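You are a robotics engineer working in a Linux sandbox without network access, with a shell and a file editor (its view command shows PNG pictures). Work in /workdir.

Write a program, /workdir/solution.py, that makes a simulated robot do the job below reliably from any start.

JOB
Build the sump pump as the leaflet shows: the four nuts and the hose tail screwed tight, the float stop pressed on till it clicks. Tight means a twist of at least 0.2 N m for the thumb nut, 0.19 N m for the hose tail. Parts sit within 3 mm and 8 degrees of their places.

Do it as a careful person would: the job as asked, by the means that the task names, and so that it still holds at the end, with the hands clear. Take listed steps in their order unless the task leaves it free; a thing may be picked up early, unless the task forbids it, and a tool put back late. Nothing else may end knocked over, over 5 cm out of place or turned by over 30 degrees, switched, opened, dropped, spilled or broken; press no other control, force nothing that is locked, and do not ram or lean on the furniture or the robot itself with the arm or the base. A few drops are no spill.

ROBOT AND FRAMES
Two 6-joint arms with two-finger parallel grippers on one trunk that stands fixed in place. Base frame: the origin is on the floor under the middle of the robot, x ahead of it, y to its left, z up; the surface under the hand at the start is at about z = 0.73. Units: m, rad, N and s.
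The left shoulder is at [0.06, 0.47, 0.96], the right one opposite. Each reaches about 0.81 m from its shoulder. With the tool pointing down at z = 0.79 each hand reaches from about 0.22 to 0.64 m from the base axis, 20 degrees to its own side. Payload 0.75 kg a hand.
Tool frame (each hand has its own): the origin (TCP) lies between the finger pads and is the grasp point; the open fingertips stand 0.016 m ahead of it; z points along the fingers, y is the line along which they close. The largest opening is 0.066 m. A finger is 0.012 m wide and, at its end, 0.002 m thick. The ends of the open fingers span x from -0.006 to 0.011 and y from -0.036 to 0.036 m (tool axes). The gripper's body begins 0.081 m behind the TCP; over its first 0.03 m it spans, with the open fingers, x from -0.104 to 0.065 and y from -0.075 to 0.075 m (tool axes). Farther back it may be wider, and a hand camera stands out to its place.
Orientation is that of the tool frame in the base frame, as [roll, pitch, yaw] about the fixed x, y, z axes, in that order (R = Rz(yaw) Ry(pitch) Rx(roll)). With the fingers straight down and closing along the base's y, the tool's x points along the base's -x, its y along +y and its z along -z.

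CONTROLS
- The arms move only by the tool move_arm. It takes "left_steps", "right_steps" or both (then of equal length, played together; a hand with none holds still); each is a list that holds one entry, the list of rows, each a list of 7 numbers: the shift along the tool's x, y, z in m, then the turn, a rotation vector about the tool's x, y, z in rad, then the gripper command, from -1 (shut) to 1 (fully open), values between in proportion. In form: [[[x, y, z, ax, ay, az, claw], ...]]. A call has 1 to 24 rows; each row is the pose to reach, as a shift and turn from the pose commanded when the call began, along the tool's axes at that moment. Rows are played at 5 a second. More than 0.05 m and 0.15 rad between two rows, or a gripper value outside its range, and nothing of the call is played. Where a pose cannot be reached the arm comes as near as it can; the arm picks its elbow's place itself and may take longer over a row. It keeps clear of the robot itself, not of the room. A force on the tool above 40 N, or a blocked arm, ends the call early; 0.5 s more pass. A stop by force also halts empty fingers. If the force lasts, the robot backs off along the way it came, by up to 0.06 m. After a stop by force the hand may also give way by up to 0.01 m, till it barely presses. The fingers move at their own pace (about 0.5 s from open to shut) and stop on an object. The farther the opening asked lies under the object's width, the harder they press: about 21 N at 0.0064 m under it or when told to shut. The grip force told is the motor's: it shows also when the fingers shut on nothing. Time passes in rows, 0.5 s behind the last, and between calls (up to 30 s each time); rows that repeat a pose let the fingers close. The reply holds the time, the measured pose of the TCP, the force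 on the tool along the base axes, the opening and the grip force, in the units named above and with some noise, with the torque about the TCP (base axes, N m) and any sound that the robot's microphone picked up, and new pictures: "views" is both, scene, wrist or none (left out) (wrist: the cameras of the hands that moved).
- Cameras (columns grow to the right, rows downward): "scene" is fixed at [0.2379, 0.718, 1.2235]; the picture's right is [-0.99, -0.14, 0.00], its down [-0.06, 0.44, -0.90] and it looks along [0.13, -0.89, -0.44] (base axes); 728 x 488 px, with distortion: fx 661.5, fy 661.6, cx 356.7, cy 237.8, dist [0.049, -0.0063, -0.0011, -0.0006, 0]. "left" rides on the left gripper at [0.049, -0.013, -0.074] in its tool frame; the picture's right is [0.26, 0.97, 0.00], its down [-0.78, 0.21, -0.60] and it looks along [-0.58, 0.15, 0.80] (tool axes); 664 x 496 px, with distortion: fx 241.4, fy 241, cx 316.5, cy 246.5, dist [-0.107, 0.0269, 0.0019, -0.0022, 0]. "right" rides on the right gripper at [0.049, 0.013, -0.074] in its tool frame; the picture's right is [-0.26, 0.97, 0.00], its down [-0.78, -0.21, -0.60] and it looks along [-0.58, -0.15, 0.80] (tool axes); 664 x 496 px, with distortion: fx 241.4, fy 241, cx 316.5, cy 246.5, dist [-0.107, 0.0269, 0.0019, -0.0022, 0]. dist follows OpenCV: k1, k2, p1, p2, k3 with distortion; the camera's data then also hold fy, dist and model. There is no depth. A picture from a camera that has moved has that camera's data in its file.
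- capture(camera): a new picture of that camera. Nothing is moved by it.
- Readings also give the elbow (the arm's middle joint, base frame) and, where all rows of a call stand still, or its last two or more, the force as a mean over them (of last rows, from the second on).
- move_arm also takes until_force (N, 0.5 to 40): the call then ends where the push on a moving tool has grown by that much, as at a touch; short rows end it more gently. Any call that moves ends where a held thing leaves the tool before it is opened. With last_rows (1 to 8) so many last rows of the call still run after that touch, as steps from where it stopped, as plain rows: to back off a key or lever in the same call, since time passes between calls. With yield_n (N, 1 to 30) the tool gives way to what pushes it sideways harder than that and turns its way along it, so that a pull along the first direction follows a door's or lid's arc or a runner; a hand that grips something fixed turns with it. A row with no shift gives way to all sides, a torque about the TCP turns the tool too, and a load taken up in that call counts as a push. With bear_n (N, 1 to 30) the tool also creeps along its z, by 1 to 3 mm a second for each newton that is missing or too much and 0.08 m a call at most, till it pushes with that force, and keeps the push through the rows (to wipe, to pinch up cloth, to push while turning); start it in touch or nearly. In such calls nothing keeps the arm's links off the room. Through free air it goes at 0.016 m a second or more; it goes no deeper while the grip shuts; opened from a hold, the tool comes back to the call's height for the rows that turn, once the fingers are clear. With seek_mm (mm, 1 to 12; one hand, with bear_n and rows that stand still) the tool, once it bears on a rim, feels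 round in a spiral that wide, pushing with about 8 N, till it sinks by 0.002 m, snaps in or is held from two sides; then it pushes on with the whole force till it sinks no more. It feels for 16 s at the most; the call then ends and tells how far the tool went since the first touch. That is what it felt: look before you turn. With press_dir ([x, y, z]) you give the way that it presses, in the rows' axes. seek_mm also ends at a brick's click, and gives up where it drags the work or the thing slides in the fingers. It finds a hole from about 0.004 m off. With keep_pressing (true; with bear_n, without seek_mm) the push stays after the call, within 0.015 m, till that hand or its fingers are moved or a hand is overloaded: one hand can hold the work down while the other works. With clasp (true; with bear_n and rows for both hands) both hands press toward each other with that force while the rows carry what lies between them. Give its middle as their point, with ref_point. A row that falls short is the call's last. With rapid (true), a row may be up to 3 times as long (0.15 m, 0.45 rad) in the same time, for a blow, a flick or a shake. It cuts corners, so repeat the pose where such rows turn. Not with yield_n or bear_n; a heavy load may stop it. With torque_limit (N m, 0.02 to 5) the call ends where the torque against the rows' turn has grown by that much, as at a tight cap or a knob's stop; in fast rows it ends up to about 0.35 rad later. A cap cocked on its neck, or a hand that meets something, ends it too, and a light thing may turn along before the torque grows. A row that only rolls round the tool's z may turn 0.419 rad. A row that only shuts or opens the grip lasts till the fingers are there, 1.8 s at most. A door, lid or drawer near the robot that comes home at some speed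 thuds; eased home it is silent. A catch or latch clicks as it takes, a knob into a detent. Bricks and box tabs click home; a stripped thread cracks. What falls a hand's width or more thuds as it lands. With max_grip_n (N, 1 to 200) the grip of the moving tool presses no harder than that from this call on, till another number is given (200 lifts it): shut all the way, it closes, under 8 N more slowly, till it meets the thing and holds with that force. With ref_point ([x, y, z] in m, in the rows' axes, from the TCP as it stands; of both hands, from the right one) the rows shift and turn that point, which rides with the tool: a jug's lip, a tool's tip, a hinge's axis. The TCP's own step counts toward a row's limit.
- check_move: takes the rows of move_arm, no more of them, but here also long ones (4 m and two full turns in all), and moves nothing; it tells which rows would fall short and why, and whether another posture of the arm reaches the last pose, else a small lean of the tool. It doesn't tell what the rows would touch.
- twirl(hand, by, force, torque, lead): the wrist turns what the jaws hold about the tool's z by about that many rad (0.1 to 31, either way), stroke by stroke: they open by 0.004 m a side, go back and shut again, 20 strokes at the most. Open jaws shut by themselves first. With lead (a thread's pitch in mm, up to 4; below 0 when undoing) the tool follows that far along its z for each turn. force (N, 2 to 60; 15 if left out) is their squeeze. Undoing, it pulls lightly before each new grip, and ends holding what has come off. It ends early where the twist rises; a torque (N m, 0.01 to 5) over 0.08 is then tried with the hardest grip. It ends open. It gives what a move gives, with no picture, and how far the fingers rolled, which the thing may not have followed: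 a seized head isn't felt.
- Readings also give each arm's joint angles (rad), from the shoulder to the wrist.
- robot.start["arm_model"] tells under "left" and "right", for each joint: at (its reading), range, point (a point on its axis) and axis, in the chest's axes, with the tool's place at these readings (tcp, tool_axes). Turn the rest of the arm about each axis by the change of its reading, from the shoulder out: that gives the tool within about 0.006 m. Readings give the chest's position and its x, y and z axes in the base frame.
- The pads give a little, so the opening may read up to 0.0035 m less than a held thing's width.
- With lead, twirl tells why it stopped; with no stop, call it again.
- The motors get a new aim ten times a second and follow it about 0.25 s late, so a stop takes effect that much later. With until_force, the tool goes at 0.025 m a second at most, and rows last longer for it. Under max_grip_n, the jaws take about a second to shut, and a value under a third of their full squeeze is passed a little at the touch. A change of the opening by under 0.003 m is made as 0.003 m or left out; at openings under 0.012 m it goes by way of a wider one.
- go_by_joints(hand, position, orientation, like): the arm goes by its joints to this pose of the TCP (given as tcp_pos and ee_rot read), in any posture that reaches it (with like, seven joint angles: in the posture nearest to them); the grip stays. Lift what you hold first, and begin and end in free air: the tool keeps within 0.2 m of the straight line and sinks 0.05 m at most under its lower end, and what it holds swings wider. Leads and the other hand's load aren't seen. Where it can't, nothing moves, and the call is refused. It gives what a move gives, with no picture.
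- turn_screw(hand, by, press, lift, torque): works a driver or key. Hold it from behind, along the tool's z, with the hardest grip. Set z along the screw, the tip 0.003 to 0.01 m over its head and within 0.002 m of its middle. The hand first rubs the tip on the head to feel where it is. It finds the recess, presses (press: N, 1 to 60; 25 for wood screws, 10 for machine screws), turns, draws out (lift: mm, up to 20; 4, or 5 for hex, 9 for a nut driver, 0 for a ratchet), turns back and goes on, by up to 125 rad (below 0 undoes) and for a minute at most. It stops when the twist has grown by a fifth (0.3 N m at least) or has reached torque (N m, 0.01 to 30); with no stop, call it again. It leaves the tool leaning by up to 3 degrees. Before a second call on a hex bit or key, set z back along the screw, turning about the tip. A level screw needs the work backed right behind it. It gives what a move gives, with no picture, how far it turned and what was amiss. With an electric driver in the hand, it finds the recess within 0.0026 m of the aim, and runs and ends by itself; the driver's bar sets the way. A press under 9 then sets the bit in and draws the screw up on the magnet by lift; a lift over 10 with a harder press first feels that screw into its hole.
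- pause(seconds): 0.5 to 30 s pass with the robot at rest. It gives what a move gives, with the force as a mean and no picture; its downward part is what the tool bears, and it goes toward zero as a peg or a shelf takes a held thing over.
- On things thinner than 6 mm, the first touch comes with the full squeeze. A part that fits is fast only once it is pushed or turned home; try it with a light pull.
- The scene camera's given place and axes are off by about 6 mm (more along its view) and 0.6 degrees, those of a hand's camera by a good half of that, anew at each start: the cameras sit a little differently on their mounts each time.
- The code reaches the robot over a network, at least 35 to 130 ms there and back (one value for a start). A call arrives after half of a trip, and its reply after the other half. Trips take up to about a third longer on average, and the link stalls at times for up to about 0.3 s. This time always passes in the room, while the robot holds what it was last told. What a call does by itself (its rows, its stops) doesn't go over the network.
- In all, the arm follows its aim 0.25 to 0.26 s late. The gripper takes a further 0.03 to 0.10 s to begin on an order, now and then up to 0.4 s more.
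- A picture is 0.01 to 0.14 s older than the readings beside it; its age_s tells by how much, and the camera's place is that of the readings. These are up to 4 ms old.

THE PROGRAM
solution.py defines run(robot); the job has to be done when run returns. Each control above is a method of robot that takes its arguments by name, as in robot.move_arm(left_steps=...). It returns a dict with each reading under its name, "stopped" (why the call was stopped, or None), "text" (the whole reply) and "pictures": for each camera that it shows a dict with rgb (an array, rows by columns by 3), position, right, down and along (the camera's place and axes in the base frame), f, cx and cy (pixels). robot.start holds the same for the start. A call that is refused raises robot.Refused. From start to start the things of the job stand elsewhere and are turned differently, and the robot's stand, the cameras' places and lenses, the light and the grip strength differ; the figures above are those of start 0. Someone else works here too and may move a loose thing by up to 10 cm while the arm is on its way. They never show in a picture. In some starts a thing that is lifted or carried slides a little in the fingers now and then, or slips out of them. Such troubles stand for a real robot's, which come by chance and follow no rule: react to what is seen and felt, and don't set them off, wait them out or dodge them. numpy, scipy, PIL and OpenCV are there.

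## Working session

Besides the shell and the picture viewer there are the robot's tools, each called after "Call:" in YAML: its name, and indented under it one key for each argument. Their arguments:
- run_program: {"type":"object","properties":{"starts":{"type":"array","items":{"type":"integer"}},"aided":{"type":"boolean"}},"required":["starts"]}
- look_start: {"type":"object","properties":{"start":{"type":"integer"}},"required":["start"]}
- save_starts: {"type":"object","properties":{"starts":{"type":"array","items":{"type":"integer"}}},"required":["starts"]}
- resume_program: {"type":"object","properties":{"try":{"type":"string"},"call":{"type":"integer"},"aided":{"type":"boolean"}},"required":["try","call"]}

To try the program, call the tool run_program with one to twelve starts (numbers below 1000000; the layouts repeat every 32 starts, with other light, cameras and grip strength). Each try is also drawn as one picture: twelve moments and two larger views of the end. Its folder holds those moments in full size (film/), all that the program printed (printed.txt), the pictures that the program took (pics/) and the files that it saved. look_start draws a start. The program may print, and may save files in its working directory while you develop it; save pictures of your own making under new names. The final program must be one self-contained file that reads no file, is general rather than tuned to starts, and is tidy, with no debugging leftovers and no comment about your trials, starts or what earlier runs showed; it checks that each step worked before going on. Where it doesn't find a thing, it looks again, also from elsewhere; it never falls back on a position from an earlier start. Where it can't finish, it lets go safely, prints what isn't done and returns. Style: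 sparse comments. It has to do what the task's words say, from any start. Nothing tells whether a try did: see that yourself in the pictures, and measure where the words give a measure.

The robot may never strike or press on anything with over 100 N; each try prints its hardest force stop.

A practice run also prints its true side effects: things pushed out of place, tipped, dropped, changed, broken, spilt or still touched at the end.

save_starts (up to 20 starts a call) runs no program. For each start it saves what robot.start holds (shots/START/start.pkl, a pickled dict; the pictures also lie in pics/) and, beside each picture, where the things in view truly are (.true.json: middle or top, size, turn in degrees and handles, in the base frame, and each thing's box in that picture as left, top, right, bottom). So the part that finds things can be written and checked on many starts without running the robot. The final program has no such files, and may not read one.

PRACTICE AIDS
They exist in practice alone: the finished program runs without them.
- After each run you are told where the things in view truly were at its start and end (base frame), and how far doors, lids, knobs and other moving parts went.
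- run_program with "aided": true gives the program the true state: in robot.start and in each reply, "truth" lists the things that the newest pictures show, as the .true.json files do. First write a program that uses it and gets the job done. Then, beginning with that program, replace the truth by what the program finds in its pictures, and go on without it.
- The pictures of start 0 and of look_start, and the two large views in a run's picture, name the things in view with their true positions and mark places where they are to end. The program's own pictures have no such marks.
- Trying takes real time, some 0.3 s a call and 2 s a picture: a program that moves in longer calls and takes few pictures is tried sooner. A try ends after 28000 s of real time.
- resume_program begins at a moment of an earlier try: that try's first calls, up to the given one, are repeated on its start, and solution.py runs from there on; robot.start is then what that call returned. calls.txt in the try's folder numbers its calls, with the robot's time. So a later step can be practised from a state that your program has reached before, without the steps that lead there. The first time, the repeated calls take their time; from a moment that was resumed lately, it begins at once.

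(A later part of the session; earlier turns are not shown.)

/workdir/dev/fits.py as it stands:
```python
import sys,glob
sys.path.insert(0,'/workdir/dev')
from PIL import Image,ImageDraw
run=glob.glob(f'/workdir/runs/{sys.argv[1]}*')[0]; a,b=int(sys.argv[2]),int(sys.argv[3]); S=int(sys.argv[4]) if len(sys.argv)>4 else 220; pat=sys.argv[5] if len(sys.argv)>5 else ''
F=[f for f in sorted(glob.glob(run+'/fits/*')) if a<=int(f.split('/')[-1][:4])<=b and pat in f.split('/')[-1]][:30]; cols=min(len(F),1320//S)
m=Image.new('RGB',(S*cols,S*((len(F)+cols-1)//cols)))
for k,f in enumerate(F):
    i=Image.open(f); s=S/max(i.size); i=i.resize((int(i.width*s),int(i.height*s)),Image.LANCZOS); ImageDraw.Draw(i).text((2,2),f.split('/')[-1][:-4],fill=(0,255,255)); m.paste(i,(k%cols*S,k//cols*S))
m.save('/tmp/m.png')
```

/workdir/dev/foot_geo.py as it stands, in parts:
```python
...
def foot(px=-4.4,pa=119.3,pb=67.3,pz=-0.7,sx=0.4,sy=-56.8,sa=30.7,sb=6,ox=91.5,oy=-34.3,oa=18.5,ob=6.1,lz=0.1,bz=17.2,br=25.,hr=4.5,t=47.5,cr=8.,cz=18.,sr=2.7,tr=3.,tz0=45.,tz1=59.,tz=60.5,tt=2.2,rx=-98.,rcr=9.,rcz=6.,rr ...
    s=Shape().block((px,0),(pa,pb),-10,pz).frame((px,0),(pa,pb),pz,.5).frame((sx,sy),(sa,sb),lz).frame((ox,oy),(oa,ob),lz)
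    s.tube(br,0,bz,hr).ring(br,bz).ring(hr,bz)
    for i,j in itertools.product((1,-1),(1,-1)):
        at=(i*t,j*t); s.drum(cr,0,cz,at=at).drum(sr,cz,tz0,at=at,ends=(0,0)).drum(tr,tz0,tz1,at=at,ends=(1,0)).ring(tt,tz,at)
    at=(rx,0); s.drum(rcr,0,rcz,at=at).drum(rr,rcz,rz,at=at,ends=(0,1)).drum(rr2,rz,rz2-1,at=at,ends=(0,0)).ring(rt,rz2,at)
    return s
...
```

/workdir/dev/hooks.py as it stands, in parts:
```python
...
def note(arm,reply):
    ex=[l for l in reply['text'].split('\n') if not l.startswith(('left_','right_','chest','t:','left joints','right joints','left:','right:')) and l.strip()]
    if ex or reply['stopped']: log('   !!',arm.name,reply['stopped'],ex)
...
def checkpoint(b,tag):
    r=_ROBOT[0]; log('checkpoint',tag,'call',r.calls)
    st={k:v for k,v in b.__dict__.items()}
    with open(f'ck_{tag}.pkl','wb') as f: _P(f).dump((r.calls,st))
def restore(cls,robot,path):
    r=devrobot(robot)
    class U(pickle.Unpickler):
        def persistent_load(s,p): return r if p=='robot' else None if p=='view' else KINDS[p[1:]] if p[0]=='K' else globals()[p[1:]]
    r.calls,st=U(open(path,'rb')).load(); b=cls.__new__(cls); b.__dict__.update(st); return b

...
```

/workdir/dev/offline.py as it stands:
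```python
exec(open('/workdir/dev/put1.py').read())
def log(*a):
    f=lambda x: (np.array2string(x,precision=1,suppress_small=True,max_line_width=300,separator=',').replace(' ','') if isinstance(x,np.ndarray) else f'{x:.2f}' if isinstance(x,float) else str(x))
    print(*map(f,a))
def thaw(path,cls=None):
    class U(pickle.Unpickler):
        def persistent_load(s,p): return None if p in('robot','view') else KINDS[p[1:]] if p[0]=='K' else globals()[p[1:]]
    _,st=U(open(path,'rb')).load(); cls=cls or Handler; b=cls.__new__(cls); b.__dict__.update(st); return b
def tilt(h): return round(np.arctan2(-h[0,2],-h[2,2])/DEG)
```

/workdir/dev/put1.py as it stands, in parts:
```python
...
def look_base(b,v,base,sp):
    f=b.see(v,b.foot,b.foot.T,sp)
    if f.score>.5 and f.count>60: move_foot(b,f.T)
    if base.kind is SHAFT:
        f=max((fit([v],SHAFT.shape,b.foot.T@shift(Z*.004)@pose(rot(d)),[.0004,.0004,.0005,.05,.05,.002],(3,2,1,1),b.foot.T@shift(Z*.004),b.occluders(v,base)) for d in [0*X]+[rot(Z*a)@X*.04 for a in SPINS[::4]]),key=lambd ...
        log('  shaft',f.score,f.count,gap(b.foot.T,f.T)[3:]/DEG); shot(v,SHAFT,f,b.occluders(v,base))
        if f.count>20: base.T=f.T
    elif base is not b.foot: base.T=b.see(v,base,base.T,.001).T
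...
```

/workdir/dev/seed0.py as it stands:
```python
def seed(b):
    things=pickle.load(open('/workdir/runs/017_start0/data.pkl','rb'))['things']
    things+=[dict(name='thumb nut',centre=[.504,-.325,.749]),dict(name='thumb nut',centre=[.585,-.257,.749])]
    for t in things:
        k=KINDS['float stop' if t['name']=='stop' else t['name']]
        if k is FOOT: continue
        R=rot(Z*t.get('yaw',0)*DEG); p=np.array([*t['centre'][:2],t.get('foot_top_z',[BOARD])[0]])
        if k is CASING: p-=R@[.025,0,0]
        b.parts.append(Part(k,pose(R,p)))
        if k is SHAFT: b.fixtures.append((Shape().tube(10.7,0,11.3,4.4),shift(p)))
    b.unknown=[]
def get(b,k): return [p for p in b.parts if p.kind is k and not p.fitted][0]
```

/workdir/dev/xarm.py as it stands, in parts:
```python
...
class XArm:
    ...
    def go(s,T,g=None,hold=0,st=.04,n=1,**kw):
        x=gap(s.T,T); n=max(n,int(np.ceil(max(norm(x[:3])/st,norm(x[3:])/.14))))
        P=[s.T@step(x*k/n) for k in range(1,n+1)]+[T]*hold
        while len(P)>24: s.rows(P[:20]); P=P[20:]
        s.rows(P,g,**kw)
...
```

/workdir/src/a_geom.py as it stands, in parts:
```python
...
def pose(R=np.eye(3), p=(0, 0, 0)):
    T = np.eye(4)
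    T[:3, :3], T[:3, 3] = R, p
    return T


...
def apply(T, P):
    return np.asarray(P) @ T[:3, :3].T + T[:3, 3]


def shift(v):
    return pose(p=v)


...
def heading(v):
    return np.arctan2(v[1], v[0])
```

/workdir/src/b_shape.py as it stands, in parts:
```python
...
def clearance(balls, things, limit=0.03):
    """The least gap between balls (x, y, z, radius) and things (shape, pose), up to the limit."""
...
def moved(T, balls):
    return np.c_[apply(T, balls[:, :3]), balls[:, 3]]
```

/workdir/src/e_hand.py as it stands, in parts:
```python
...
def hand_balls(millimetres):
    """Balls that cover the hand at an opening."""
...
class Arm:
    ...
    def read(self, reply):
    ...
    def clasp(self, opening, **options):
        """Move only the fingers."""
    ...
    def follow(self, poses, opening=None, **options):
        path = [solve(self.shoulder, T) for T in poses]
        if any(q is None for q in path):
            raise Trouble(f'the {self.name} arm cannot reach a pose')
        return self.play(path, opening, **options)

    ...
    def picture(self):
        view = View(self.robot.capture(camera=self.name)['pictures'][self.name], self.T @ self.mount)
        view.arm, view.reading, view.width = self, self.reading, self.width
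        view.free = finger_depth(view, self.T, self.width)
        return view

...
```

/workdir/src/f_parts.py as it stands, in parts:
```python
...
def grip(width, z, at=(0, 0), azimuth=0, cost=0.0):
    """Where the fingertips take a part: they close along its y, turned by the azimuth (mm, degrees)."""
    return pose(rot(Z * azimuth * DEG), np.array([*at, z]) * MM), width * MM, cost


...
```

```bash
cd /workdir; grep -v "pump foot" runs/030*/log.txt | cut -c1-150 | tail -n 90; python3 dev/fits.py 030 0 999 165 washer; cp /tmp/m.png /tmp/m1.png;  python3 dev/fits.py 030 0 999 220 nut
```

```text
[359] plan stud washer 2.13 right 24.00 0.32 1.21
[362]   see stud washer 0.83 43 [-2.,0.2,-2.9] [0.,-0.2,-0.] | err -1.1,-1.7,-2.9 tilt 0.2/0
[367]   see stud washer 0.82 61 [0.2,-0.1,0.5] [-0.,-0.3,0.] | err -0.9,-1.6,-2.4 tilt 0.5/0
[369] at [-0.1,-0.1,-0.5]
[370] grip 16.80 17.80 21.10
[372]   see stud washer 0.83 42 [0.5,-0.2,1.1] [-0.9,-0.6,0.] | err -1.1,-2.2,-1.8 tilt 1.3/2
[374]   see stud washer 0.68 43 [0.1,0.3,0.1] [0.2,0.3,-0.] | err -6.0,-1.3,0.3 tilt 1.0/2
[377]   see stud washer 0.66 43 [-0.,-0.1,-0.1] [-0.6,0.8,0.] | err -5.5,-0.4,0.2 tilt 1.1/1
[382]   start [-0.3,-0.9,13.7] [-0.2,0.1,0.2]
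[383]   lower 10.73 [0.8,-0.4,13.6] [-2.5, -1.1, -0.1]
[384]   lower 7.73 [1.4,0.3,7.2] [-5.2, -2.5, -0.1]
[385]   lower 4.73 [0.7,-0.5,1.8] [-6.1, -3.1, 0.8]
[386]   lower 1.73 [0.3,-0.6,1.5] [-3.1, -1.6, 5.0]
[387]   lower -1.00 [0.5,-0.3,1.5] [1.8, 3.5, 2.4]
[388]   lower -3.00 [0.4,-0.3,1.4] [-6.5, -3.5, 5.7]
[389]   see stud washer 0.72 38 [-0.1,-0.,0.] [-0.1,0.1,-0.] | err -4.5,-0.8,0.1 tilt 0.5/1
[393]   see stud washer 0.67 38 [-1.8,0.4,-4.3] [0.,0.3,-0.] | err -2.3,-0.8,3.1 tilt 0.7/0
[393] RESULT stud washer 1.38 [-46.7,48.3,49.2] 0.66
[393] checkpoint washer call 393
[393] checkpoint washer1 call 393
[393] plan stud washer 0.08 right 0.00 0.00 0.08
[397]   see stud washer 0.88 43 [-2.9,0.7,-2.6] [-0.,-0.1,-0.] | err -2.0,-2.2,-2.6 tilt 0.1/0
[402]   see stud washer 0.88 61 [0.4,-0.4,0.4] [-0.1,-0.2,0.] | err -1.5,-2.0,-2.2 tilt 0.2/0
[405] at [0.2,0.4,-1.]
[406] grip 16.80 17.80 21.30
[408]   see stud washer 0.76 42 [0.7,-0.1,0.9] [-1.,-1.1,0.] | err -1.3,-1.2,-3.3 tilt 1.6/2
[410]   see stud washer 0.62 41 [-0.,-0.,-0.2] [0.2,0.1,0.] | err -6.5,-0.5,-2.2 tilt 0.9/2
[413]   see stud washer 0.64 42 [0.3,0.,-0.2] [0.,0.7,0.] | err -6.7,-0.4,-2.4 tilt 1.2/2
[418]   start [0.8,0.5,10.8] [0.3,-0.3,-0.1]
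[419]   lower 7.85 [-0.2,1.3,6.9] [0.1, -0.6, 3.3]
[420]   lower 4.85 [-0.4,1.1,6.8] [-1.5, -2.2, 8.1]
[421]   lower 1.85 [-0.3,0.6,6.2] [-1.1, -1.9, 8.3]
[422]   lower -1.00 [0.1,0.1,3.6] [-1.0, -2.2, 7.9]
[423]   wiggle 1.50 [0.9,-0.1,1.1] [1.9, 2.4, -1.0]
[424]   lower -1.00 [0.7,-0.2,1.] [-0.2, -0.3, 11.0]
[425]   lower -3.00 [0.7,-0.4,0.9] [-1.8, -2.1, 12.4]
[426]   see stud washer 0.30 22 [-2.1,-1.7,-0.9] [0.4,0.2,0.] | err -1.8,1.3,-6.9 tilt 0.7/88
[430]   see stud washer 0.38 40 [0.6,0.5,-1.1] [0.2,0.,0.] | err 0.3,2.0,-4.8 tilt 1.1/90
[430] RESULT stud washer 0.86 [-47.4,-45.7,51.1] 1.13
[430] checkpoint washer call 430
[430] checkpoint washer2 call 430
[430] plan stud washer 0.37 right 12.00 0.05 0.02
[433]   see stud washer 0.85 43 [-2.8,0.7,-2.2] [0.,-0.,-0.] | err -2.0,-2.1,-2.2 tilt 0.1/0
[438]   see stud washer 0.84 61 [0.3,-0.7,-0.1] [0.,-0.1,-0.] | err -1.3,-2.2,-2.3 tilt 0.2/0
[442] at [-0.5,0.3,-0.9]
[443] grip 16.80 17.80 21.60
[445]   see stud washer 0.82 42 [0.1,0.3,0.2] [1.,-0.2,0.] | err -0.7,-1.2,-2.2 tilt 1.3/2
[447]   see stud washer 0.81 42 [-0.2,0.,0.2] [0.5,-0.2,0.] | err -5.9,-1.5,-0.4 tilt 0.5/0
[450]   see stud washer 0.80 42 [-0.1,0.,0.1] [0.4,0.,0.] | err -5.8,-1.6,-0.3 tilt 0.1/1
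[453]   start [-0.3,0.1,11.4] [0.1,-0.1,0.2]
[454]   lower 8.37 [-0.7,-0.5,8.8] [-1.2, -2.5, 1.6]
[455]   lower 5.37 [0.9,-0.1,5.8] [0.3, 0.2, 1.5]
[456]   lower 2.37 [1.1,0.2,3.] [1.1, 0.4, 1.9]
[457]   lower -0.63 [1.1,0.3,-0.] [1.1, -0.6, 3.4]
[458]   lower -1.00 [1.,0.4,-0.] [1.2, -0.9, 3.6]
[459]   lower -3.00 [1.,0.3,-0.1] [-0.1, -2.9, 6.9]
[460]   see stud washer 0.65 35 [0.1,0.2,-0.2] [-0.1,0.1,0.] | err -5.7,-2.0,-0.7 tilt 1.1/1
[464]   see stud washer 0.70 41 [-3.9,-0.1,-3.6] [0.1,0.2,0.] | err -8.1,-3.9,4.4 tilt 1.0/0
[464] RESULT stud washer -0.12 [48.3,-48.2,51.4] 0.96
[464] checkpoint washer call 464
[464] checkpoint washer3 call 464
[464] plan thumb nut 0.07 right 0.00 0.00 0.07
[467]   see thumb nut 0.81 67 [-9.,0.4,0.8] [-0.1,-0.2,0.] | err -9.0,-1.0,0.8 tilt 0.2/0
[472]   see thumb nut 0.79 99 [-0.4,-0.3,0.9] [-0.3,0.2,0.] | err -9.3,-1.3,1.7 tilt 0.4/0
[475] at [0.6,0.2,-0.1]
[476] grip 24.40 25.50 21.00
[478]   see thumb nut 0.86 70 [0.4,0.1,0.2] [-0.2,-0.5,-0.] | err -9.5,-0.7,1.5 tilt 1.2/1
[480]   see thumb nut 0.79 70 [-0.,-0.1,0.] [-0.1,-0.1,-0.] | err -6.0,-3.2,0.6 tilt 1.2/1
[483]   see thumb nut 0.79 70 [0.,0.1,0.] [0.4,-0.3,0.] | err -6.0,-4.2,0.1 tilt 0.6/1
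[488]   start [-0.1,0.3,11.5] [0.1,0.,0.1]
[489]   lower 8.48 [-0.3,0.3,8.2] [0.9, -0.1, 1.2]
[490]   lower 5.48 [0.3,-0.2,5.4] [0.5, 0.9, 3.4]
[491]   lower 2.48 [0.6,-0.2,5.2] [-1.1, -1.2, 6.7]
[492]   lower 2.00 [0.5,0.,5.1] [-2.0, -0.6, 8.4]
[493]   wiggle 1.50 [0.6,-0.1,5.] [-5.3, -2.7, 5.0]
[494]   lower 2.00 [0.5,-0.1,5.1] [-3.8, -2.6, 3.9]
[495]   wiggle 3.00 [0.6,0.1,4.5] [-3.9, -3.2, 3.1]
[496]   lower 2.00 [0.5,-0.,4.6] [-3.5, -2.9, 3.6]
[497]   lower 2.00 [0.6,0.1,4.5] [-5.0, -4.6, 5.0]
[498]   wiggle 3.00 [0.8,0.1,4.] [-3.8, -3.9, 5.4]
[499]   lower 2.00 [0.6,0.2,4.1] [-3.1, -2.4, 3.7]
[500]   lower 2.00 [0.7,0.2,4.] [-3.6, -4.1, 3.6]
[501]   see thumb nut 0.77 70 [-0.,-0.1,0.8] [-0.3,-0.3,0.] | err -5.2,-4.0,0.5 tilt 0.9/0
[501] checkpoint held call 501
```

View /tmp/m.png

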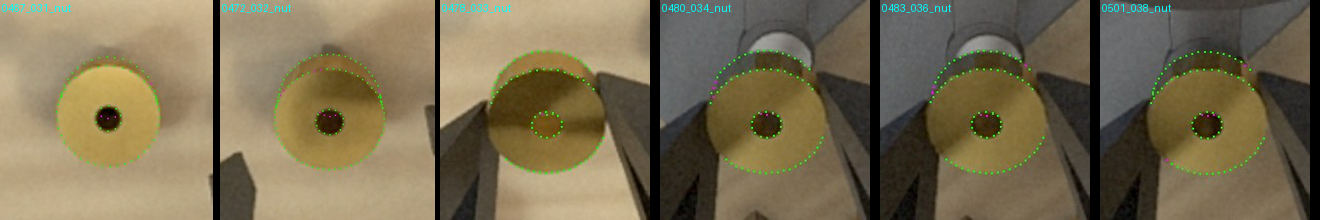

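```bash
cd /workdir; cat > solution.py <<'E'
exec(open('/workdir/dev/put1.py').read())
def run(robot):
    b=restore(Handler,robot,'/workdir/runs/030_start0/ck_held.pkl'); robot=b.robot
    arm=b.arms[0]; p=arm.load; goal=b.foot.T@shift(np.array([*STUDS[0],50])*MM)
    def show(tag):
        r=arm.reply; log(tag,'t',r['t'],gap(goal,arm.T@p.held)[:3]/MM,'y axis',heading((inv(b.foot.T)@arm.T)[:3,1])/DEG,'q5',arm.q[5],r['right_wrist_force'],r['right_moment'],r['right_grip_width']); note(arm,r)
    arm.go(arm.T); show('start')
    for k in range(4):
        arm.read(robot.twirl(hand='right',by=9,force=15,lead=1.0,torque=.25)); show('twirl')
        v=arm.picture(); f=b.see(v,p,arm.T@p.held,.001); log('nut',gap(goal,f.T)[:3]/MM)
E
```

```text
(no output)
```

Call:
resume_program:
  try: "030_start0"
  call: 501
  aided: true

```text
start 0: the program ran to its end; ended at 722 s after 9 calls; force stops 1, the hardest at 45 N; side effects: none; picture: runs/031_start0/film.png
truly, at the start (base frame, m): pump foot middle [0.427, -0.157, 0.794], turned -89.0 degrees; inlet screen middle [0.55, -0.043, 0.75], turned -95.0 degrees; ceramic shaft middle [0.571, -0.1, 0.779], turned -89.0 degrees; thrust bush middle [0.319, -0.136, 0.746], turned 70.0 degrees; pump casing middle [0.581, 0.185, 0.764], turned 168.0 degrees; impeller middle [0.536, -0.171, 0.764], turned 13.0 degrees; casing seal middle [0.569, -0.31, 0.754], turned -89.0 degrees; pump motor middle [0.543, -0.533, 0.781], turned 164.0 degrees; stud washer middle [0.425, 0.01, 0.751], turned -89.0 degrees; stud washer middle [0.425, 0.062, 0.751], turned -89.0 degrees; stud washer middle [0.37, 0.01, 0.751], turned -89.0 degrees; stud washer middle [0.37, 0.062, 0.751], turned -89.0 degrees; check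 valve middle [0.316, 0.163, 0.759], turned 38.0 degrees; switch float middle [0.415, -0.515, 0.76], turned -21.0 degrees; thumb nut middle [0.336, -0.453, 0.749], turned -96.0 degrees; thumb nut middle [0.392, -0.398, 0.749], turned 144.0 degrees
truly, at the end (base frame, m): pump foot middle [0.427, -0.157, 0.794], turned -89.0 degrees; inlet screen middle [0.426, -0.161, 0.762], turned -90.0 degrees; pump casing middle [0.428, -0.186, 0.794], turned -89.0 degrees; pump motor middle [0.427, -0.161, 0.835], turned -89.0 degrees; stud washer middle [0.474, -0.114, 0.803], turned 16.0 degrees; stud washer middle [0.382, -0.123, 0.811], turned -41.0 degrees; stud washer middle [0.38, -0.209, 0.803], turned -107.0 degrees; check valve middle [0.316, 0.163, 0.759], turned 38.0 degrees; switch float middle [0.415, -0.515, 0.76], turned -21.0 degrees; thumb nut middle [0.475, -0.208, 0.817], turned -23.0 degrees; thumb nut middle [0.393, -0.398, 0.749], turned 144.0 degrees; thumb nut middle [0.504, -0.325, 0.749], turned 25.0 degrees; thumb nut middle [0.592, -0.255, 0.749], turned 89.0 degrees; hose tail middle [0.308, -0.182, 0.766], turned -90.0 degrees; float stop middle [0.345, -0.408, 0.75], turned 168.0 degrees; sump pump board middle [0.457, -0.161, 0.742], turned -89.0 degrees
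```

```bash
cd /workdir; cat runs/031*/log.txt | cut -c1-450
```

```text
[502] start t 630.50 [0.2,0.5,5.2] y axis 150.21 q5 1.08 [2.5, 1.7, 0.0] [-0.04, 0.07, -0.08] 0.02
[503] twirl t 645.50 [6.3,2.4,6.3] y axis 67.67 q5 2.52 [0.8, -0.6, 0.1] [0.09, 0.06, 0.01] 0.04
[503]    !! right the twist at the wrist rose to the torque asked for ['fingers rolled: 1.134', 'strokes: 3', 'stopped: the twist at the wrist rose to the torque asked for']
[504]   see thumb nut 0.20 99 [2.7,-0.8,1.5] [-0.4,0.9,0.] | err -6.2,-12.4,3.6 tilt 0.4/0
[504] nut [8.5,0.6,7.9]
[505] twirl t 715.00 [12.1,-25.3,43.3] y axis 54.19 q5 2.77 [-2.6, -1.5, 1.0] [0.03, -0.01, -0.02] 0.07
[505]    !! right the force on the tool passed its limit at 45 N (the readings are from after the stop); the commanded pose is now the measured one ['stops so far: 1, the hardest at 45 N', 'stopped: the force on the tool passed its limit at 45 N (the readings are from after the stop); the commanded pose is now the measured one', 'fingers rolled: 2.374', 'strokes: 3']
[506]   see thumb nut 0.28 99 [-0.,0.3,-0.5] [-0.3,0.2,-0.] | err -31.5,-15.3,38.5 tilt 5.6/0
[506] nut [12.3,-25.1,42.8]
[507] twirl t 719.30 [12.4,-24.,43.1] y axis 54.31 q5 2.77 [-0.3, 0.4, -0.3] [0.01, 0.01, 0.03] 0.00
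[507]    !! right the jaws are shut, and hold nothing ['stops so far: 1, the hardest at 45 N', 'fingers rolled: 0.0', 'strokes: 0', 'stopped: the jaws are shut, and hold nothing']
[508]   see thumb nut 0.39 41 [0.9,3.1,0.5] [-1.,0.3,0.] | err -28.4,-18.0,39.2 tilt 5.6/0
[508] nut [14.9,-22.,43.5]
[509] twirl t 721.60 [12.4,-23.9,43.2] y axis 54.31 q5 2.77 [-0.7, -0.6, 0.2] [0.0, 0.02, 0.05] 0.00
[509]    !! right the jaws are shut, and hold nothing ['stops so far: 1, the hardest at 45 N', 'fingers rolled: 0.0', 'strokes: 0', 'stopped: the jaws are shut, and hold nothing']
[510]   see thumb nut 0.39 40 [1.1,3.,0.5] [-1.1,0.2,0.] | err -28.4,-18.1,39.4 tilt 5.7/0
[510] nut [15.,-22.,43.7]
```

View /workdir/runs/031_start0/film.png

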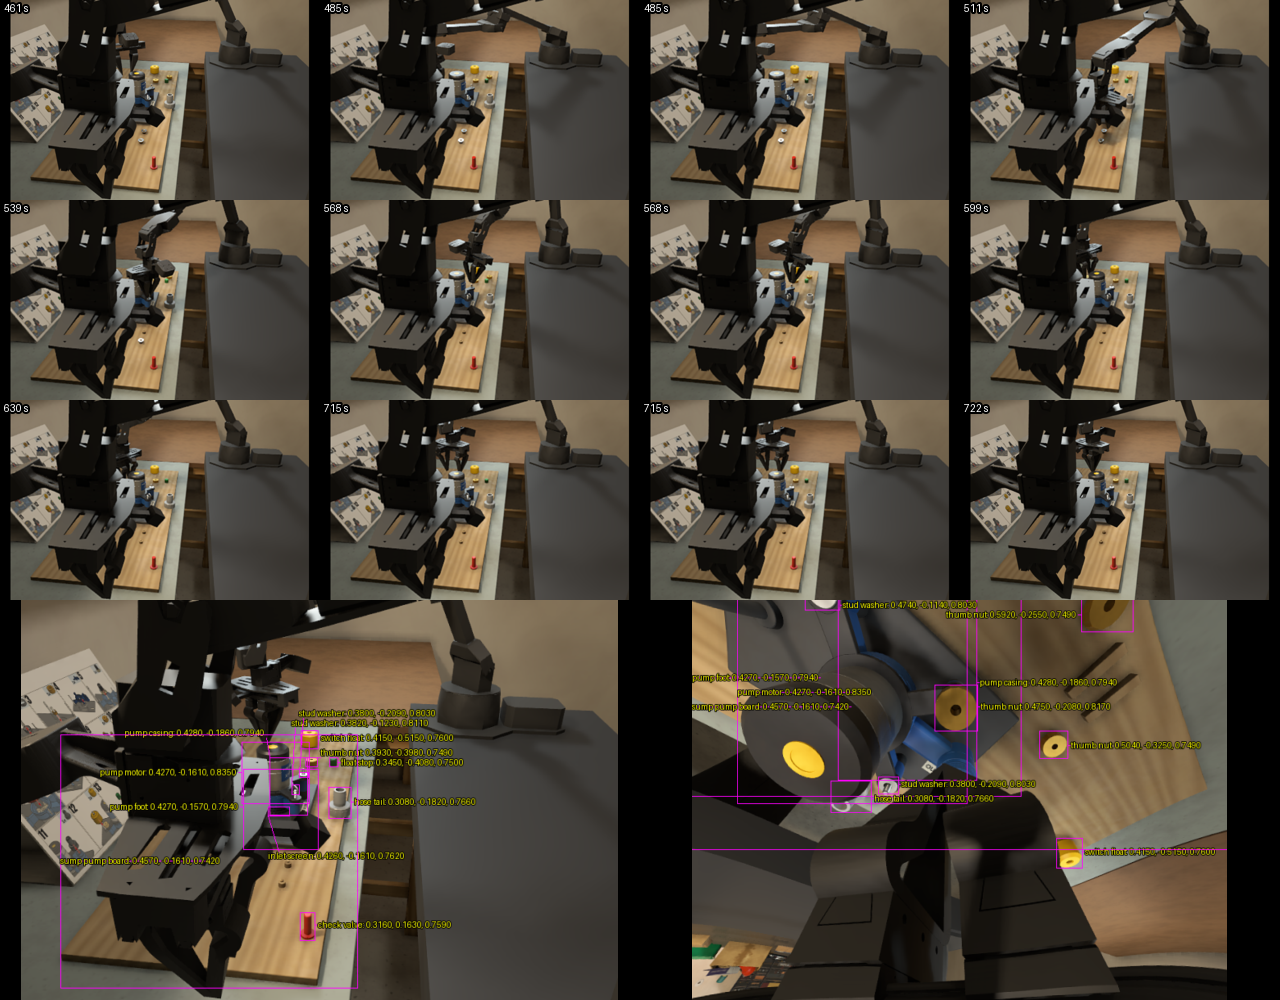

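```bash
cd /workdir; export OMP_NUM_THREADS=1 OPENBLAS_NUM_THREADS=1; cat > /tmp/t.py <<'E'
exec(open('/workdir/dev/offline.py').read())
th=[(CASING.shape,shift(Z*.0172)),(FOOT.shape,np.eye(4)),(MOTOR.shape,shift(Z*.042))]
for st in (0,1):
 for zt in (7,10):
  for tl in (0,6,12,24,36,48):
    out=[]
    for az in range(-180,180,15):
        tool=shift(np.array([*STUDS[st],50])*MM)@pose(rot(Z*(az*DEG+heading(STUDS[st]))))@grip(25.5,zt)[0]@pose(rot(Y*tl*DEG)@DOWN)@shift(-TIP)
        out.append(clearance(moved(tool,hand_balls(32)),th)*1e3)
    print(st,zt,f'{tl:3d}',' '.join(f'{o:3.0f}' for o in out))
print('        ',' '.join(f'{o:3.0f}' for o in range(-180,180,15)))
E
python3 /tmp/t.py
cat > solution.py <<'E'
exec(open('/workdir/dev/put1.py').read())
def run(robot):
    b=restore(Handler,robot,'/workdir/runs/030_start0/ck_held.pkl'); robot=b.robot
    arm=b.arms[0]; p=arm.load; goal=b.foot.T@shift(np.array([*STUDS[0],50])*MM)
    def show(tag):
        r=arm.reply; log(tag,'t',r['t'],gap(goal,arm.T@p.held)[:3]/MM,'y axis',heading((inv(b.foot.T)@arm.T)[:3,1])/DEG,r['right_wrist_force'],r['right_moment'],r['right_grip_width']*1e3)
    held=inv(grip(25.5,8)[0]@pose(DOWN)@shift(-TIP))
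    def at(a,h): return goal@shift(Z*h)@pose(rot(Z*(a+45)*DEG))@inv(held)
    h=.005; t0=time.time()
    for k in range(40):
        arm.follow([at(a,h-.0025) for a in np.linspace(heading((inv(b.foot.T)@arm.T)[:3,1])/DEG-135,-28,8)]+[at(-28,h-.0025)],touching=True); show(f'fwd {k}')
        if abs(arm.reply['right_moment'][2])>.3: break
        arm.clasp(.032)
        arm.follow([at(a,h) for a in np.linspace(-28,28,8)]+[at(28,h)]); show('   back')
        if k%4==3:
            v=arm.picture(); look_base(b,v,b.foot,.001); goal=b.foot.T@shift(np.array([*STUDS[0],50])*MM); f=b.see(v,p,goal@shift(Z*h),.0005,.01,.002); h=gap(goal,f.T)[2]; log('nut',gap(goal,f.T)[:3]/MM,[(t['centre'],t['yaw']) for t in robot.truth if t['name']=='thumb nut' and t['centre'][2]>.79],time.time()-t0)
        arm.clasp(0)
    checkpoint(b,'nut')
E
```

```text
0 7   0  11   8   3  -3  -5  -3  -1  -3  -3   1   7  11  11  11   7   1  -3  -3  -1  -3  -5  -3   3   8
0 7   6   8   2  -2  -7  -6  -4  -1  -2  -0   6  10  10  10  10  10   6  -0  -2  -1  -4  -6  -7  -2   2
0 7  12   3  -3  -6 -12  -6  -4  -1  -1   5  10  10  10  10  10  10  10   5  -1  -1  -4  -6 -12  -6  -3
0 7  24  -4 -13 -16 -17  -8  -4  -1   6   8   9   9   9   9   9   9   9   8   6  -1  -4  -8 -17 -16 -13
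0 7  36  -7 -21 -21 -18  -9  -4   4   6   7   8   8   8   8   8   8   8   7   6   4  -4  -9 -18 -21 -21
0 7  48 -14 -24 -27 -19  -8  -1   5   5   6   6   8   8   8   8   8   8   6   5   5  -1  -8 -19 -27 -24
0 10   0  13  10   3  -2  -5  -1  -0  -1  -1   2   9  13  13  13   9   2  -1  -1  -0  -1  -5  -2   3  10
0 10   6   9   3  -2  -7  -6  -3  -0  -0   1   8  13  13  13  13  13   8   1  -0  -0  -3  -6  -7  -2   3
0 10  12   3  -3  -5 -11  -6  -3  -0   1   5  13  13  13  13  13  13  13   5   1  -0  -3  -6 -11  -5  -3
0 10  24  -3 -13 -13 -17  -7  -4   2   6  11  12  12  12  12  12  12  12  11   6   2  -4  -7 -17 -13 -13
0 10  36  -7 -21 -21 -18  -8  -3   4   9  10  11  11  11  11  11  11  11  10   9   4  -3  -8 -18 -21 -21
0 10  48 -11 -23 -26 -19  -8  -1   8   8   9   9  10  10  10  10  10  10   9   8   8  -1  -8 -19 -26 -23
1 7   0  11   8   3  -3  -5  -3  -1  -3  -3   1   7  11  11  11   7   1  -3  -3  -1  -3  -5  -3   3   8
1 7   6   8   2  -2  -7  -6  -4  -1  -2  -0   6  10  10  10  10  10   6  -0  -2  -1  -4  -6  -7  -2   2
1 7  12   3  -3  -6 -12  -6  -4  -1  -1   5  10  10  10  10  10  10  10   5  -1  -1  -4  -6 -12  -6  -3
1 7  24  -4 -13 -16 -17  -8  -4  -1   6   8   9   9   9   9   9   9   9   8   6  -1  -4  -8 -17 -16 -13
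1 7  36  -7 -21 -21 -18  -9  -4   4   6   7   8   8   8   8   8   8   5  -1   5   4  -4  -9 -18 -21 -21
1 7  48 -14 -24 -27 -19  -8  -1   5   5   6   8   8   8   8   8   8   4  -0   2   5  -3  -8 -19 -27 -24
1 10   0  13  10   3  -2  -5  -1  -0  -1  -1   2   9  13  13  13   9   2  -1  -1  -0  -1  -5  -2   3  10
1 10   6   9   3  -2  -7  -6  -3  -0  -0   1   8  13  13  13  13  13   8   1  -0  -0  -3  -6  -7  -2   3
1 10  12   3  -3  -5 -11  -6  -3  -0   1   5  13  13  13  13  13  13  13   5   1  -0  -3  -6 -11  -5  -3
1 10  24  -3 -13 -13 -17  -7  -4   2   6  11  12  12  12  12  12  12  11  11   6   2  -4  -7 -17 -13 -13
1 10  36  -7 -21 -21 -18  -8  -3   4   9  10  11  11  11  11  11  11   5   2   6   4  -3  -8 -18 -21 -21
1 10  48 -11 -23 -26 -19  -8  -1   8   8   9  10  10  10  10  10  10   4  -0   2   8  -1  -8 -19 -26 -23
         -180 -165 -150 -135 -120 -105 -90 -75 -60 -45 -30 -15   0  15  30  45  60  75  90 105 120 135 150 165
```

Call:
resume_program:
  try: "030_start0"
  call: 501
  aided: true

```text
start 0: the program ran to its end; ended at 953 s after 175 calls; force stops 0; side effects: sp nut1 is still touched; picture: runs/032_start0/film.png
truly, at the start (base frame, m): pump foot middle [0.427, -0.157, 0.794], turned -89.0 degrees; inlet screen middle [0.55, -0.043, 0.75], turned -95.0 degrees; ceramic shaft middle [0.571, -0.1, 0.779], turned -89.0 degrees; thrust bush middle [0.319, -0.136, 0.746], turned 70.0 degrees; pump casing middle [0.581, 0.185, 0.764], turned 168.0 degrees; impeller middle [0.536, -0.171, 0.764], turned 13.0 degrees; casing seal middle [0.569, -0.31, 0.754], turned -89.0 degrees; pump motor middle [0.543, -0.533, 0.781], turned 164.0 degrees; stud washer middle [0.425, 0.01, 0.751], turned -89.0 degrees; stud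 washer middle [0.425, 0.062, 0.751], turned -89.0 degrees; stud washer middle [0.37, 0.01, 0.751], turned -89.0 degrees; stud washer middle [0.37, 0.062, 0.751], turned -89.0 degrees; check valve middle [0.316, 0.163, 0.759], turned 38.0 degrees; switch float middle [0.415, -0.515, 0.76], turned -21.0 degrees; thumb nut middle [0.336, -0.453, 0.749], turned -96.0 degrees; thumb nut middle [0.392, -0.398, 0.749], turned 144.0 degrees
truly, at the end (base frame, m): pump foot middle [0.426, -0.161, 0.794], turned -92.0 degrees; inlet screen middle [0.425, -0.165, 0.762], turned -93.0 degrees; pump casing middle [0.426, -0.19, 0.794], turned -92.0 degrees; pump motor middle [0.426, -0.165, 0.835], turned -92.0 degrees; stud washer middle [0.376, -0.119, 0.811], turned -44.0 degrees; stud washer middle [0.378, -0.211, 0.803], turned -107.0 degrees; check valve middle [0.316, 0.163, 0.759], turned 38.0 degrees; switch float middle [0.415, -0.515, 0.76], turned -21.0 degrees; thumb nut middle [0.471, -0.214, 0.812], turned -70.0 degrees; thumb nut middle [0.393, -0.398, 0.749], turned 144.0 degrees; thumb nut middle [0.504, -0.325, 0.749], turned 26.0 degrees; thumb nut middle [0.592, -0.255, 0.749], turned 89.0 degrees; hose tail middle [0.309, -0.182, 0.766], turned -90.0 degrees; float stop middle [0.345, -0.407, 0.75], turned 168.0 degrees; sump pump board middle [0.457, -0.161, 0.742], turned -89.0 degrees; sump pump leaflet middle [0.776, -0.116, 0.863], turned -90.0 degrees
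```

```bash
cd /workdir; grep -v "see\|back" runs/032*/log.txt | cut -c1-250; grep back runs/032*/log.txt | head -5
```

```text
[502] fwd 0 t 632.20 [0.7,-0.2,5.1] y axis 107.15 [1.9, 0.8, -1.1] [0.05, -0.05, 0.05] 24.60
[506] fwd 1 t 639.90 [1.3,-0.,6.5] y axis 106.91 [1.0, 1.7, 1.9] [-0.15, 0.26, 0.03] 24.60
[510] fwd 2 t 647.60 [2.6,0.3,6.7] y axis 107.13 [-0.2, -0.3, 1.1] [-0.07, -0.01, 0.08] 24.90
[514] fwd 3 t 655.30 [1.2,-0.3,6.8] y axis 107.21 [1.3, -0.6, 1.9] [-0.09, 0.15, 0.06] 24.90
[517] nut [-0.5,0.6,4.9] [([0.474, -0.209, 0.817], 17.0)] 60.04
[519] fwd 4 t 662.90 [0.5,0.1,7.] y axis 107.12 [0.9, 0.4, 0.1] [-0.02, -0.07, 0.07] 24.60
[523] fwd 5 t 670.40 [0.9,0.1,7.1] y axis 107.38 [1.5, -0.1, -3.0] [-0.01, -0.18, 0.09] 24.60
[527] fwd 6 t 678.10 [1.,0.,6.3] y axis 107.07 [1.1, 1.3, -1.7] [-0.07, 0.03, 0.07] 24.60
[531] fwd 7 t 685.80 [0.9,0.2,7.1] y axis 106.98 [1.0, -0.1, 1.1] [-0.03, -0.06, 0.05] 24.90
[534] nut [-0.1,0.5,4.3] [([0.474, -0.209, 0.816], 155.0)] 123.25
[536] fwd 8 t 693.40 [1.5,0.1,6.2] y axis 107.01 [-0.1, 1.2, 1.4] [-0.07, 0.11, 0.07] 24.90
[540] fwd 9 t 701.20 [0.6,-0.,6.] y axis 107.19 [1.1, 0.8, 0.3] [-0.01, 0.0, 0.01] 24.40
[544] fwd 10 t 708.70 [0.8,0.2,6.3] y axis 107.09 [-0.2, 1.3, 1.4] [-0.01, -0.05, 0.07] 24.60
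[548] fwd 11 t 716.20 [1.8,0.3,5.9] y axis 107.21 [0.3, -0.1, 0.3] [0.0, -0.07, 0.08] 24.90
[551] nut [-0.1,0.3,3.8] [([0.474, -0.209, 0.816], -66.0)] 181.79
[553] fwd 12 t 723.80 [0.4,-0.1,5.9] y axis 107.32 [1.0, 0.3, 0.7] [-0.03, 0.06, 0.04] 24.90
[557] fwd 13 t 731.30 [0.5,-0.2,4.7] y axis 107.27 [1.0, 1.7, -0.1] [0.0, -0.02, 0.11] 24.60
[561] fwd 14 t 738.80 [0.9,-0.3,4.2] y axis 106.99 [1.8, 1.7, -0.5] [-0.01, 0.03, 0.06] 24.60
[565] fwd 15 t 746.50 [0.9,-0.1,5.] y axis 107.12 [0.1, 0.9, 0.0] [-0.04, -0.03, 0.09] 24.90
[568] nut [-0.,-0.1,2.] [([0.474, -0.209, 0.815], 72.0)] 240.73
[570] fwd 16 t 754.30 [1.4,-0.6,5.4] y axis 107.75 [-1.8, -1.2, 3.8] [-0.07, 0.02, 0.09] 24.90
[574] fwd 17 t 762.20 [1.2,-1.,2.2] y axis 107.61 [0.9, 0.7, 0.5] [-0.08, 0.03, 0.04] 24.60
[578] fwd 18 t 770.10 [0.9,-1.2,1.9] y axis 107.43 [1.6, 0.8, -1.6] [-0.13, 0.07, 0.07] 24.60
[582] fwd 19 t 778.30 [2.3,-1.1,2.2] y axis 107.07 [-0.3, 1.5, 1.7] [-0.09, 0.1, 0.04] 24.60
[585] nut [0.9,-1.,-1.1] [([0.474, -0.21, 0.814], -150.0)] 304.36
[587] fwd 20 t 786.10 [3.3,-2.8,-0.8] y axis 108.14 [-1.3, -2.4, 2.8] [-0.11, 0.09, 0.11] 24.90
[591] fwd 21 t 793.80 [2.8,-3.4,-3.4] y axis 107.69 [-0.8, 0.2, 2.3] [-0.15, 0.23, 0.09] 24.90
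[595] fwd 22 t 801.70 [3.7,-3.,-3.] y axis 107.59 [-3.3, -0.3, 2.1] [-0.04, 0.13, 0.1] 24.60
[599] fwd 23 t 809.80 [3.6,-3.1,-3.5] y axis 107.86 [-1.6, -0.6, 1.8] [-0.14, 0.08, 0.06] 24.60
[602] nut [1.5,-0.7,-1.7] [([0.474, -0.21, 0.814], -3.0)] 369.32
[604] fwd 24 t 818.10 [2.5,-3.4,-3.4] y axis 107.91 [-2.3, -0.2, 1.3] [-0.08, -0.02, 0.07] 24.60
[608] fwd 25 t 825.90 [3.3,-3.1,-3.8] y axis 107.75 [0.0, -1.6, 0.5] [-0.08, 0.08, 0.06] 24.90
[612] fwd 26 t 834.00 [3.5,-3.4,-4.3] y axis 107.55 [0.5, 0.4, 0.9] [-0.14, 0.25, 0.07] 24.90
[616] fwd 27 t 841.90 [4.6,-2.9,-3.9] y axis 107.48 [-0.5, -0.1, 3.5] [-0.08, 0.18, 0.1] 24.60
[619] nut [1.7,-1.2,-2.] [([0.474, -0.21, 0.813], 136.0)] 441.38
[621] fwd 28 t 850.30 [3.4,-3.3,-3.8] y axis 107.27 [-0.2, -0.3, 2.5] [-0.13, 0.25, 0.05] 24.60
[625] fwd 29 t 858.20 [4.7,-3.,-4.6] y axis 107.49 [0.1, 1.1, 1.6] [-0.15, 0.21, 0.05] 24.90
[629] fwd 30 t 866.40 [4.5,-3.2,-4.1] y axis 107.62 [-0.5, -0.8, 2.9] [-0.02, 0.22, 0.08] 24.90
[633] fwd 31 t 874.30 [3.9,-3.4,-4.3] y axis 107.81 [-0.3, 0.8, 1.3] [-0.16, 0.2, 0.07] 24.60
[636] nut [0.4,-0.7,-2.4] [([0.474, -0.211, 0.812], -85.0)] 516.29
[638] fwd 32 t 882.50 [4.3,-17.,-6.7] y axis 108.71 [-7.9, -2.4, 9.9] [-0.14, 0.28, 0.16] 24.60
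[642] fwd 33 t 891.20 [8.3,-15.3,-12.1] y axis 108.27 [-6.0, -3.0, 3.8] [-0.05, 0.05, 0.14] 22.40
[646]    !! right stopped in row 13 (right hand): the held thing left the tool; the commanded pose is now the measured one ['stopped in row 13 (right hand): the held thing left the tool; the commanded pose is now the measured one']
[646] fwd 34 t 899.60 [17.1,2.7,-12.3] y axis 116.45 [0.3, -1.0, -0.4] [0.0, 0.06, -0.02] 0.00
[651] fwd 35 t 909.30 [10.6,-14.2,-11.6] y axis 108.63 [-7.6, -5.2, 5.0] [0.03, 0.0, 0.27] 22.10
[654] nut [-0.,0.5,-0.8] [([0.473, -0.212, 0.812], 99.0)] 606.17
[656]    !! right stopped in row 16 (right hand): the held thing left the tool; the commanded pose is now the measured one ['stopped in row 16 (right hand): the held thing left the tool; the commanded pose is now the measured one']
[656] fwd 36 t 919.10 [19.4,1.,-12.4] y axis 107.50 [1.3, 0.4, 0.2] [0.01, 0.03, -0.07] 0.00
[661]    !! right stopped in row 11 (right hand): the held thing left the tool; the commanded pose is now the measured one ['stopped in row 11 (right hand): the held thing left the tool; the commanded pose is now the measured one']
[661] fwd 37 t 927.80 [15.5,3.9,-11.1] y axis 127.76 [0.8, -0.3, 0.2] [-0.01, 0.05, 0.0] 0.00
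[666]    !! right stopped in row 8 (right hand): the held thing left the tool; the commanded pose is now the measured one ['stopped in row 8 (right hand): the held thing left the tool; the commanded pose is now the measured one']
[666] fwd 38 t 936.40 [12.3,6.5,-10.] y axis 141.74 [0.8, 0.8, 0.3] [-0.03, 0.02, -0.01] 0.00
[671]    !! right stopped in row 6 (right hand): the held thing left the tool; the commanded pose is now the measured one ['stopped in row 6 (right hand): the held thing left the tool; the commanded pose is now the measured one']
[671] fwd 39 t 944.90 [10.6,6.6,-10.5] y axis 152.12 [0.0, 0.0, 0.3] [0.01, 0.01, -0.05] 0.00
[675] nut [0.3,0.5,1.2] [([0.471, -0.214, 0.812], -74.0)] 683.48
[676] checkpoint nut call 676
[504]    back t 635.90 [0.9,0.9,6.8] y axis 162.86 [-1.7, -0.7, 0.7] [0.02, -0.01, -0.01] 31.60
[508]    back t 643.60 [2.2,1.9,6.9] y axis 162.70 [-2.4, -0.9, 0.6] [0.04, -0.06, -0.02] 31.60
[512]    back t 651.50 [0.5,0.9,7.] y axis 162.95 [-2.4, -1.5, 0.6] [0.0, -0.02, -0.03] 31.90
[516]    back t 659.00 [1.5,0.3,6.8] y axis 163.24 [-2.8, -0.8, 0.1] [0.02, -0.03, -0.01] 31.90
[521]    back t 666.60 [0.7,1.3,7.4] y axis 162.87 [-1.9, -2.1, 0.0] [0.03, -0.02, -0.04] 31.60
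```

```bash
cd /workdir; cat > solution.py <<'E'
exec(open('/workdir/dev/put1.py').read())
def run(robot):
    b=restore(Handler,robot,'/workdir/runs/030_start0/ck_held.pkl'); robot=b.robot
    arm=b.arms[0]; p=arm.load; goal=b.foot.T@shift(np.array([*STUDS[0],50])*MM)@pose(rot(Z*45*DEG))
    def show(tag,pt=TIP):
        r=arm.reply; log(tag,'t',r['t'],apply(inv(goal)@arm.T,pt)/MM,'y axis',heading((inv(goal)@arm.T)[:3,1])/DEG-90,r['right_wrist_force'],r['right_moment'],r['right_grip_width']*1e3)
    def tr():
        arm.picture(); log('   truth',[(t['centre'],t['yaw'],t['tilt']) for t in robot.truth if t['name']=='thumb nut' and t['centre'][2]>.79])
    held=inv(grip(25.5,8)[0]@pose(DOWN)@shift(-TIP))
    def at(a,h): return goal@shift(Z*h)@pose(rot(Z*a*DEG))@inv(held)
    tr(); arm.follow([at(a,.002) for a in np.linspace(15,-30,6)],touching=True); show('fwd'); tr()
    arm.clasp(.032); arm.load=p.held=None; arm.go(at(-30,.02)); 
    C=np.array([7.7,0,16.2])*MM
    R=rot(Y*12*DEG)@DOWN
    C=min((np.array([x,0,16.2])*MM for x in (-2.3,7.7)),key=lambda c:(R@c)[2]); log(C*1e3)
    def cr(a,h,r=.008): return goal@pose(R,np.array([r*np.cos(a),-r*np.sin(a),h]))@shift(-C)
    arm.go(cr(0,.026),0,hold=1); show('above',C)
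    arm.go(cr(0,.015),touching=True,pace=.003); show('touch',C)
    for k in range(8):
        top=apply(inv(goal)@arm.T,C)[2]
        arm.follow([cr(a,top-.004) for a in np.linspace(0,2*np.pi,13)[1:]],touching=True); show('crank',C); tr()
    arm.go(cr(0,.026)); checkpoint(b,'cranked')
E
```

```text
(no output)
```

Call:
resume_program:
  try: "030_start0"
  call: 501
  aided: true

```text
start 0: the program ran to its end; ended at 664 s after 24 calls; force stops 0; side effects: none; picture: runs/033_start0/film.png
truly, at the start (base frame, m): pump foot middle [0.427, -0.157, 0.794], turned -89.0 degrees; inlet screen middle [0.55, -0.043, 0.75], turned -95.0 degrees; ceramic shaft middle [0.571, -0.1, 0.779], turned -89.0 degrees; thrust bush middle [0.319, -0.136, 0.746], turned 70.0 degrees; pump casing middle [0.581, 0.185, 0.764], turned 168.0 degrees; impeller middle [0.536, -0.171, 0.764], turned 13.0 degrees; casing seal middle [0.569, -0.31, 0.754], turned -89.0 degrees; pump motor middle [0.543, -0.533, 0.781], turned 164.0 degrees; stud washer middle [0.425, 0.01, 0.751], turned -89.0 degrees; stud washer middle [0.425, 0.062, 0.751], turned -89.0 degrees; stud washer middle [0.37, 0.01, 0.751], turned -89.0 degrees; stud washer middle [0.37, 0.062, 0.751], turned -89.0 degrees; check valve middle [0.316, 0.163, 0.759], turned 38.0 degrees; switch float middle [0.415, -0.515, 0.76], turned -21.0 degrees; thumb nut middle [0.336, -0.453, 0.749], turned -96.0 degrees; thumb nut middle [0.392, -0.398, 0.749], turned 144.0 degrees
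truly, at the end (base frame, m): pump foot middle [0.427, -0.157, 0.794], turned -89.0 degrees; inlet screen middle [0.426, -0.161, 0.762], turned -90.0 degrees; pump casing middle [0.428, -0.186, 0.794], turned -89.0 degrees; pump motor middle [0.426, -0.162, 0.835], turned -89.0 degrees; stud washer middle [0.474, -0.114, 0.803], turned 14.0 degrees; stud washer middle [0.375, -0.118, 0.811], turned -42.0 degrees; stud washer middle [0.381, -0.209, 0.803], turned -106.0 degrees; check valve middle [0.316, 0.163, 0.759], turned 38.0 degrees; switch float middle [0.415, -0.515, 0.76], turned -21.0 degrees; thumb nut middle [0.475, -0.208, 0.817], turned 172.0 degrees; thumb nut middle [0.393, -0.398, 0.749], turned 144.0 degrees; hose tail middle [0.308, -0.182, 0.766], turned -90.0 degrees; float stop middle [0.345, -0.408, 0.75], turned 168.0 degrees; sump pump board middle [0.457, -0.161, 0.742], turned -89.0 degrees; sump pump leaflet middle [0.776, -0.116, 0.863], turned -90.0 degrees
```

```bash
cd /workdir; cat runs/033*/log.txt | cut -c1-250
```

```text
[502]    truth [([0.474, -0.208, 0.817], -134.0, 0)]
[503] fwd t 632.60 [-0.3,-0.1,11.1] y axis -29.54 [1.6, 0.2, -0.6] [-0.04, 0.09, 0.06] 24.60
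[504]    truth [([0.474, -0.208, 0.817], -178.0, 0)]
[506] [-2.3,0.,16.2]
[507] above t 637.00 [8.6,-0.5,25.2] y axis -0.31 [-3.7, -1.8, 1.0] [-0.03, -0.02, -0.03] 0.00
[508] touch t 638.40 [8.4,-0.,19.3] y axis -0.23 [-1.5, -1.1, 7.0] [-0.07, 0.13, -0.02] 0.00
[509] crank t 641.40 [1.8,1.3,18.4] y axis 0.88 [0.2, 2.4, 1.9] [-0.02, 0.08, -0.03] 0.00
[510]    truth [([0.475, -0.208, 0.817], 173.0, 0)]
[511] crank t 644.40 [1.8,1.4,18.4] y axis 0.86 [-0.4, 1.9, 3.8] [0.01, 0.09, 0.01] 0.00
[512]    truth [([0.475, -0.208, 0.817], 173.0, 0)]
[513] crank t 647.50 [1.9,1.4,18.3] y axis 0.66 [0.1, 1.8, 2.6] [-0.02, 0.07, -0.01] 0.00
[514]    truth [([0.475, -0.208, 0.817], 173.0, 0)]
[515] crank t 650.50 [1.8,1.3,18.4] y axis 0.93 [0.6, 1.8, 2.0] [-0.01, 0.08, -0.05] 0.00
[516]    truth [([0.475, -0.208, 0.817], 173.0, 0)]
[517] crank t 653.60 [1.8,1.4,18.4] y axis 0.92 [-1.2, 2.0, 3.1] [-0.04, 0.13, 0.04] 0.00
[518]    truth [([0.475, -0.208, 0.817], 173.0, 0)]
[519] crank t 656.70 [1.9,1.6,18.4] y axis 0.86 [0.7, 1.2, 2.1] [-0.02, 0.13, -0.02] 0.00
[520]    truth [([0.475, -0.208, 0.817], 173.0, 0)]
[521] crank t 659.70 [1.9,1.5,18.4] y axis 0.83 [-2.1, 1.3, 3.7] [-0.04, 0.11, -0.01] 0.00
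[522]    truth [([0.475, -0.208, 0.817], 173.0, 0)]
[523] crank t 662.80 [1.9,1.4,18.4] y axis 0.91 [-0.3, 1.7, 2.7] [-0.02, 0.07, -0.03] 0.00
[524]    truth [([0.475, -0.208, 0.817], 172.0, 0)]
[525] checkpoint cranked call 525
```

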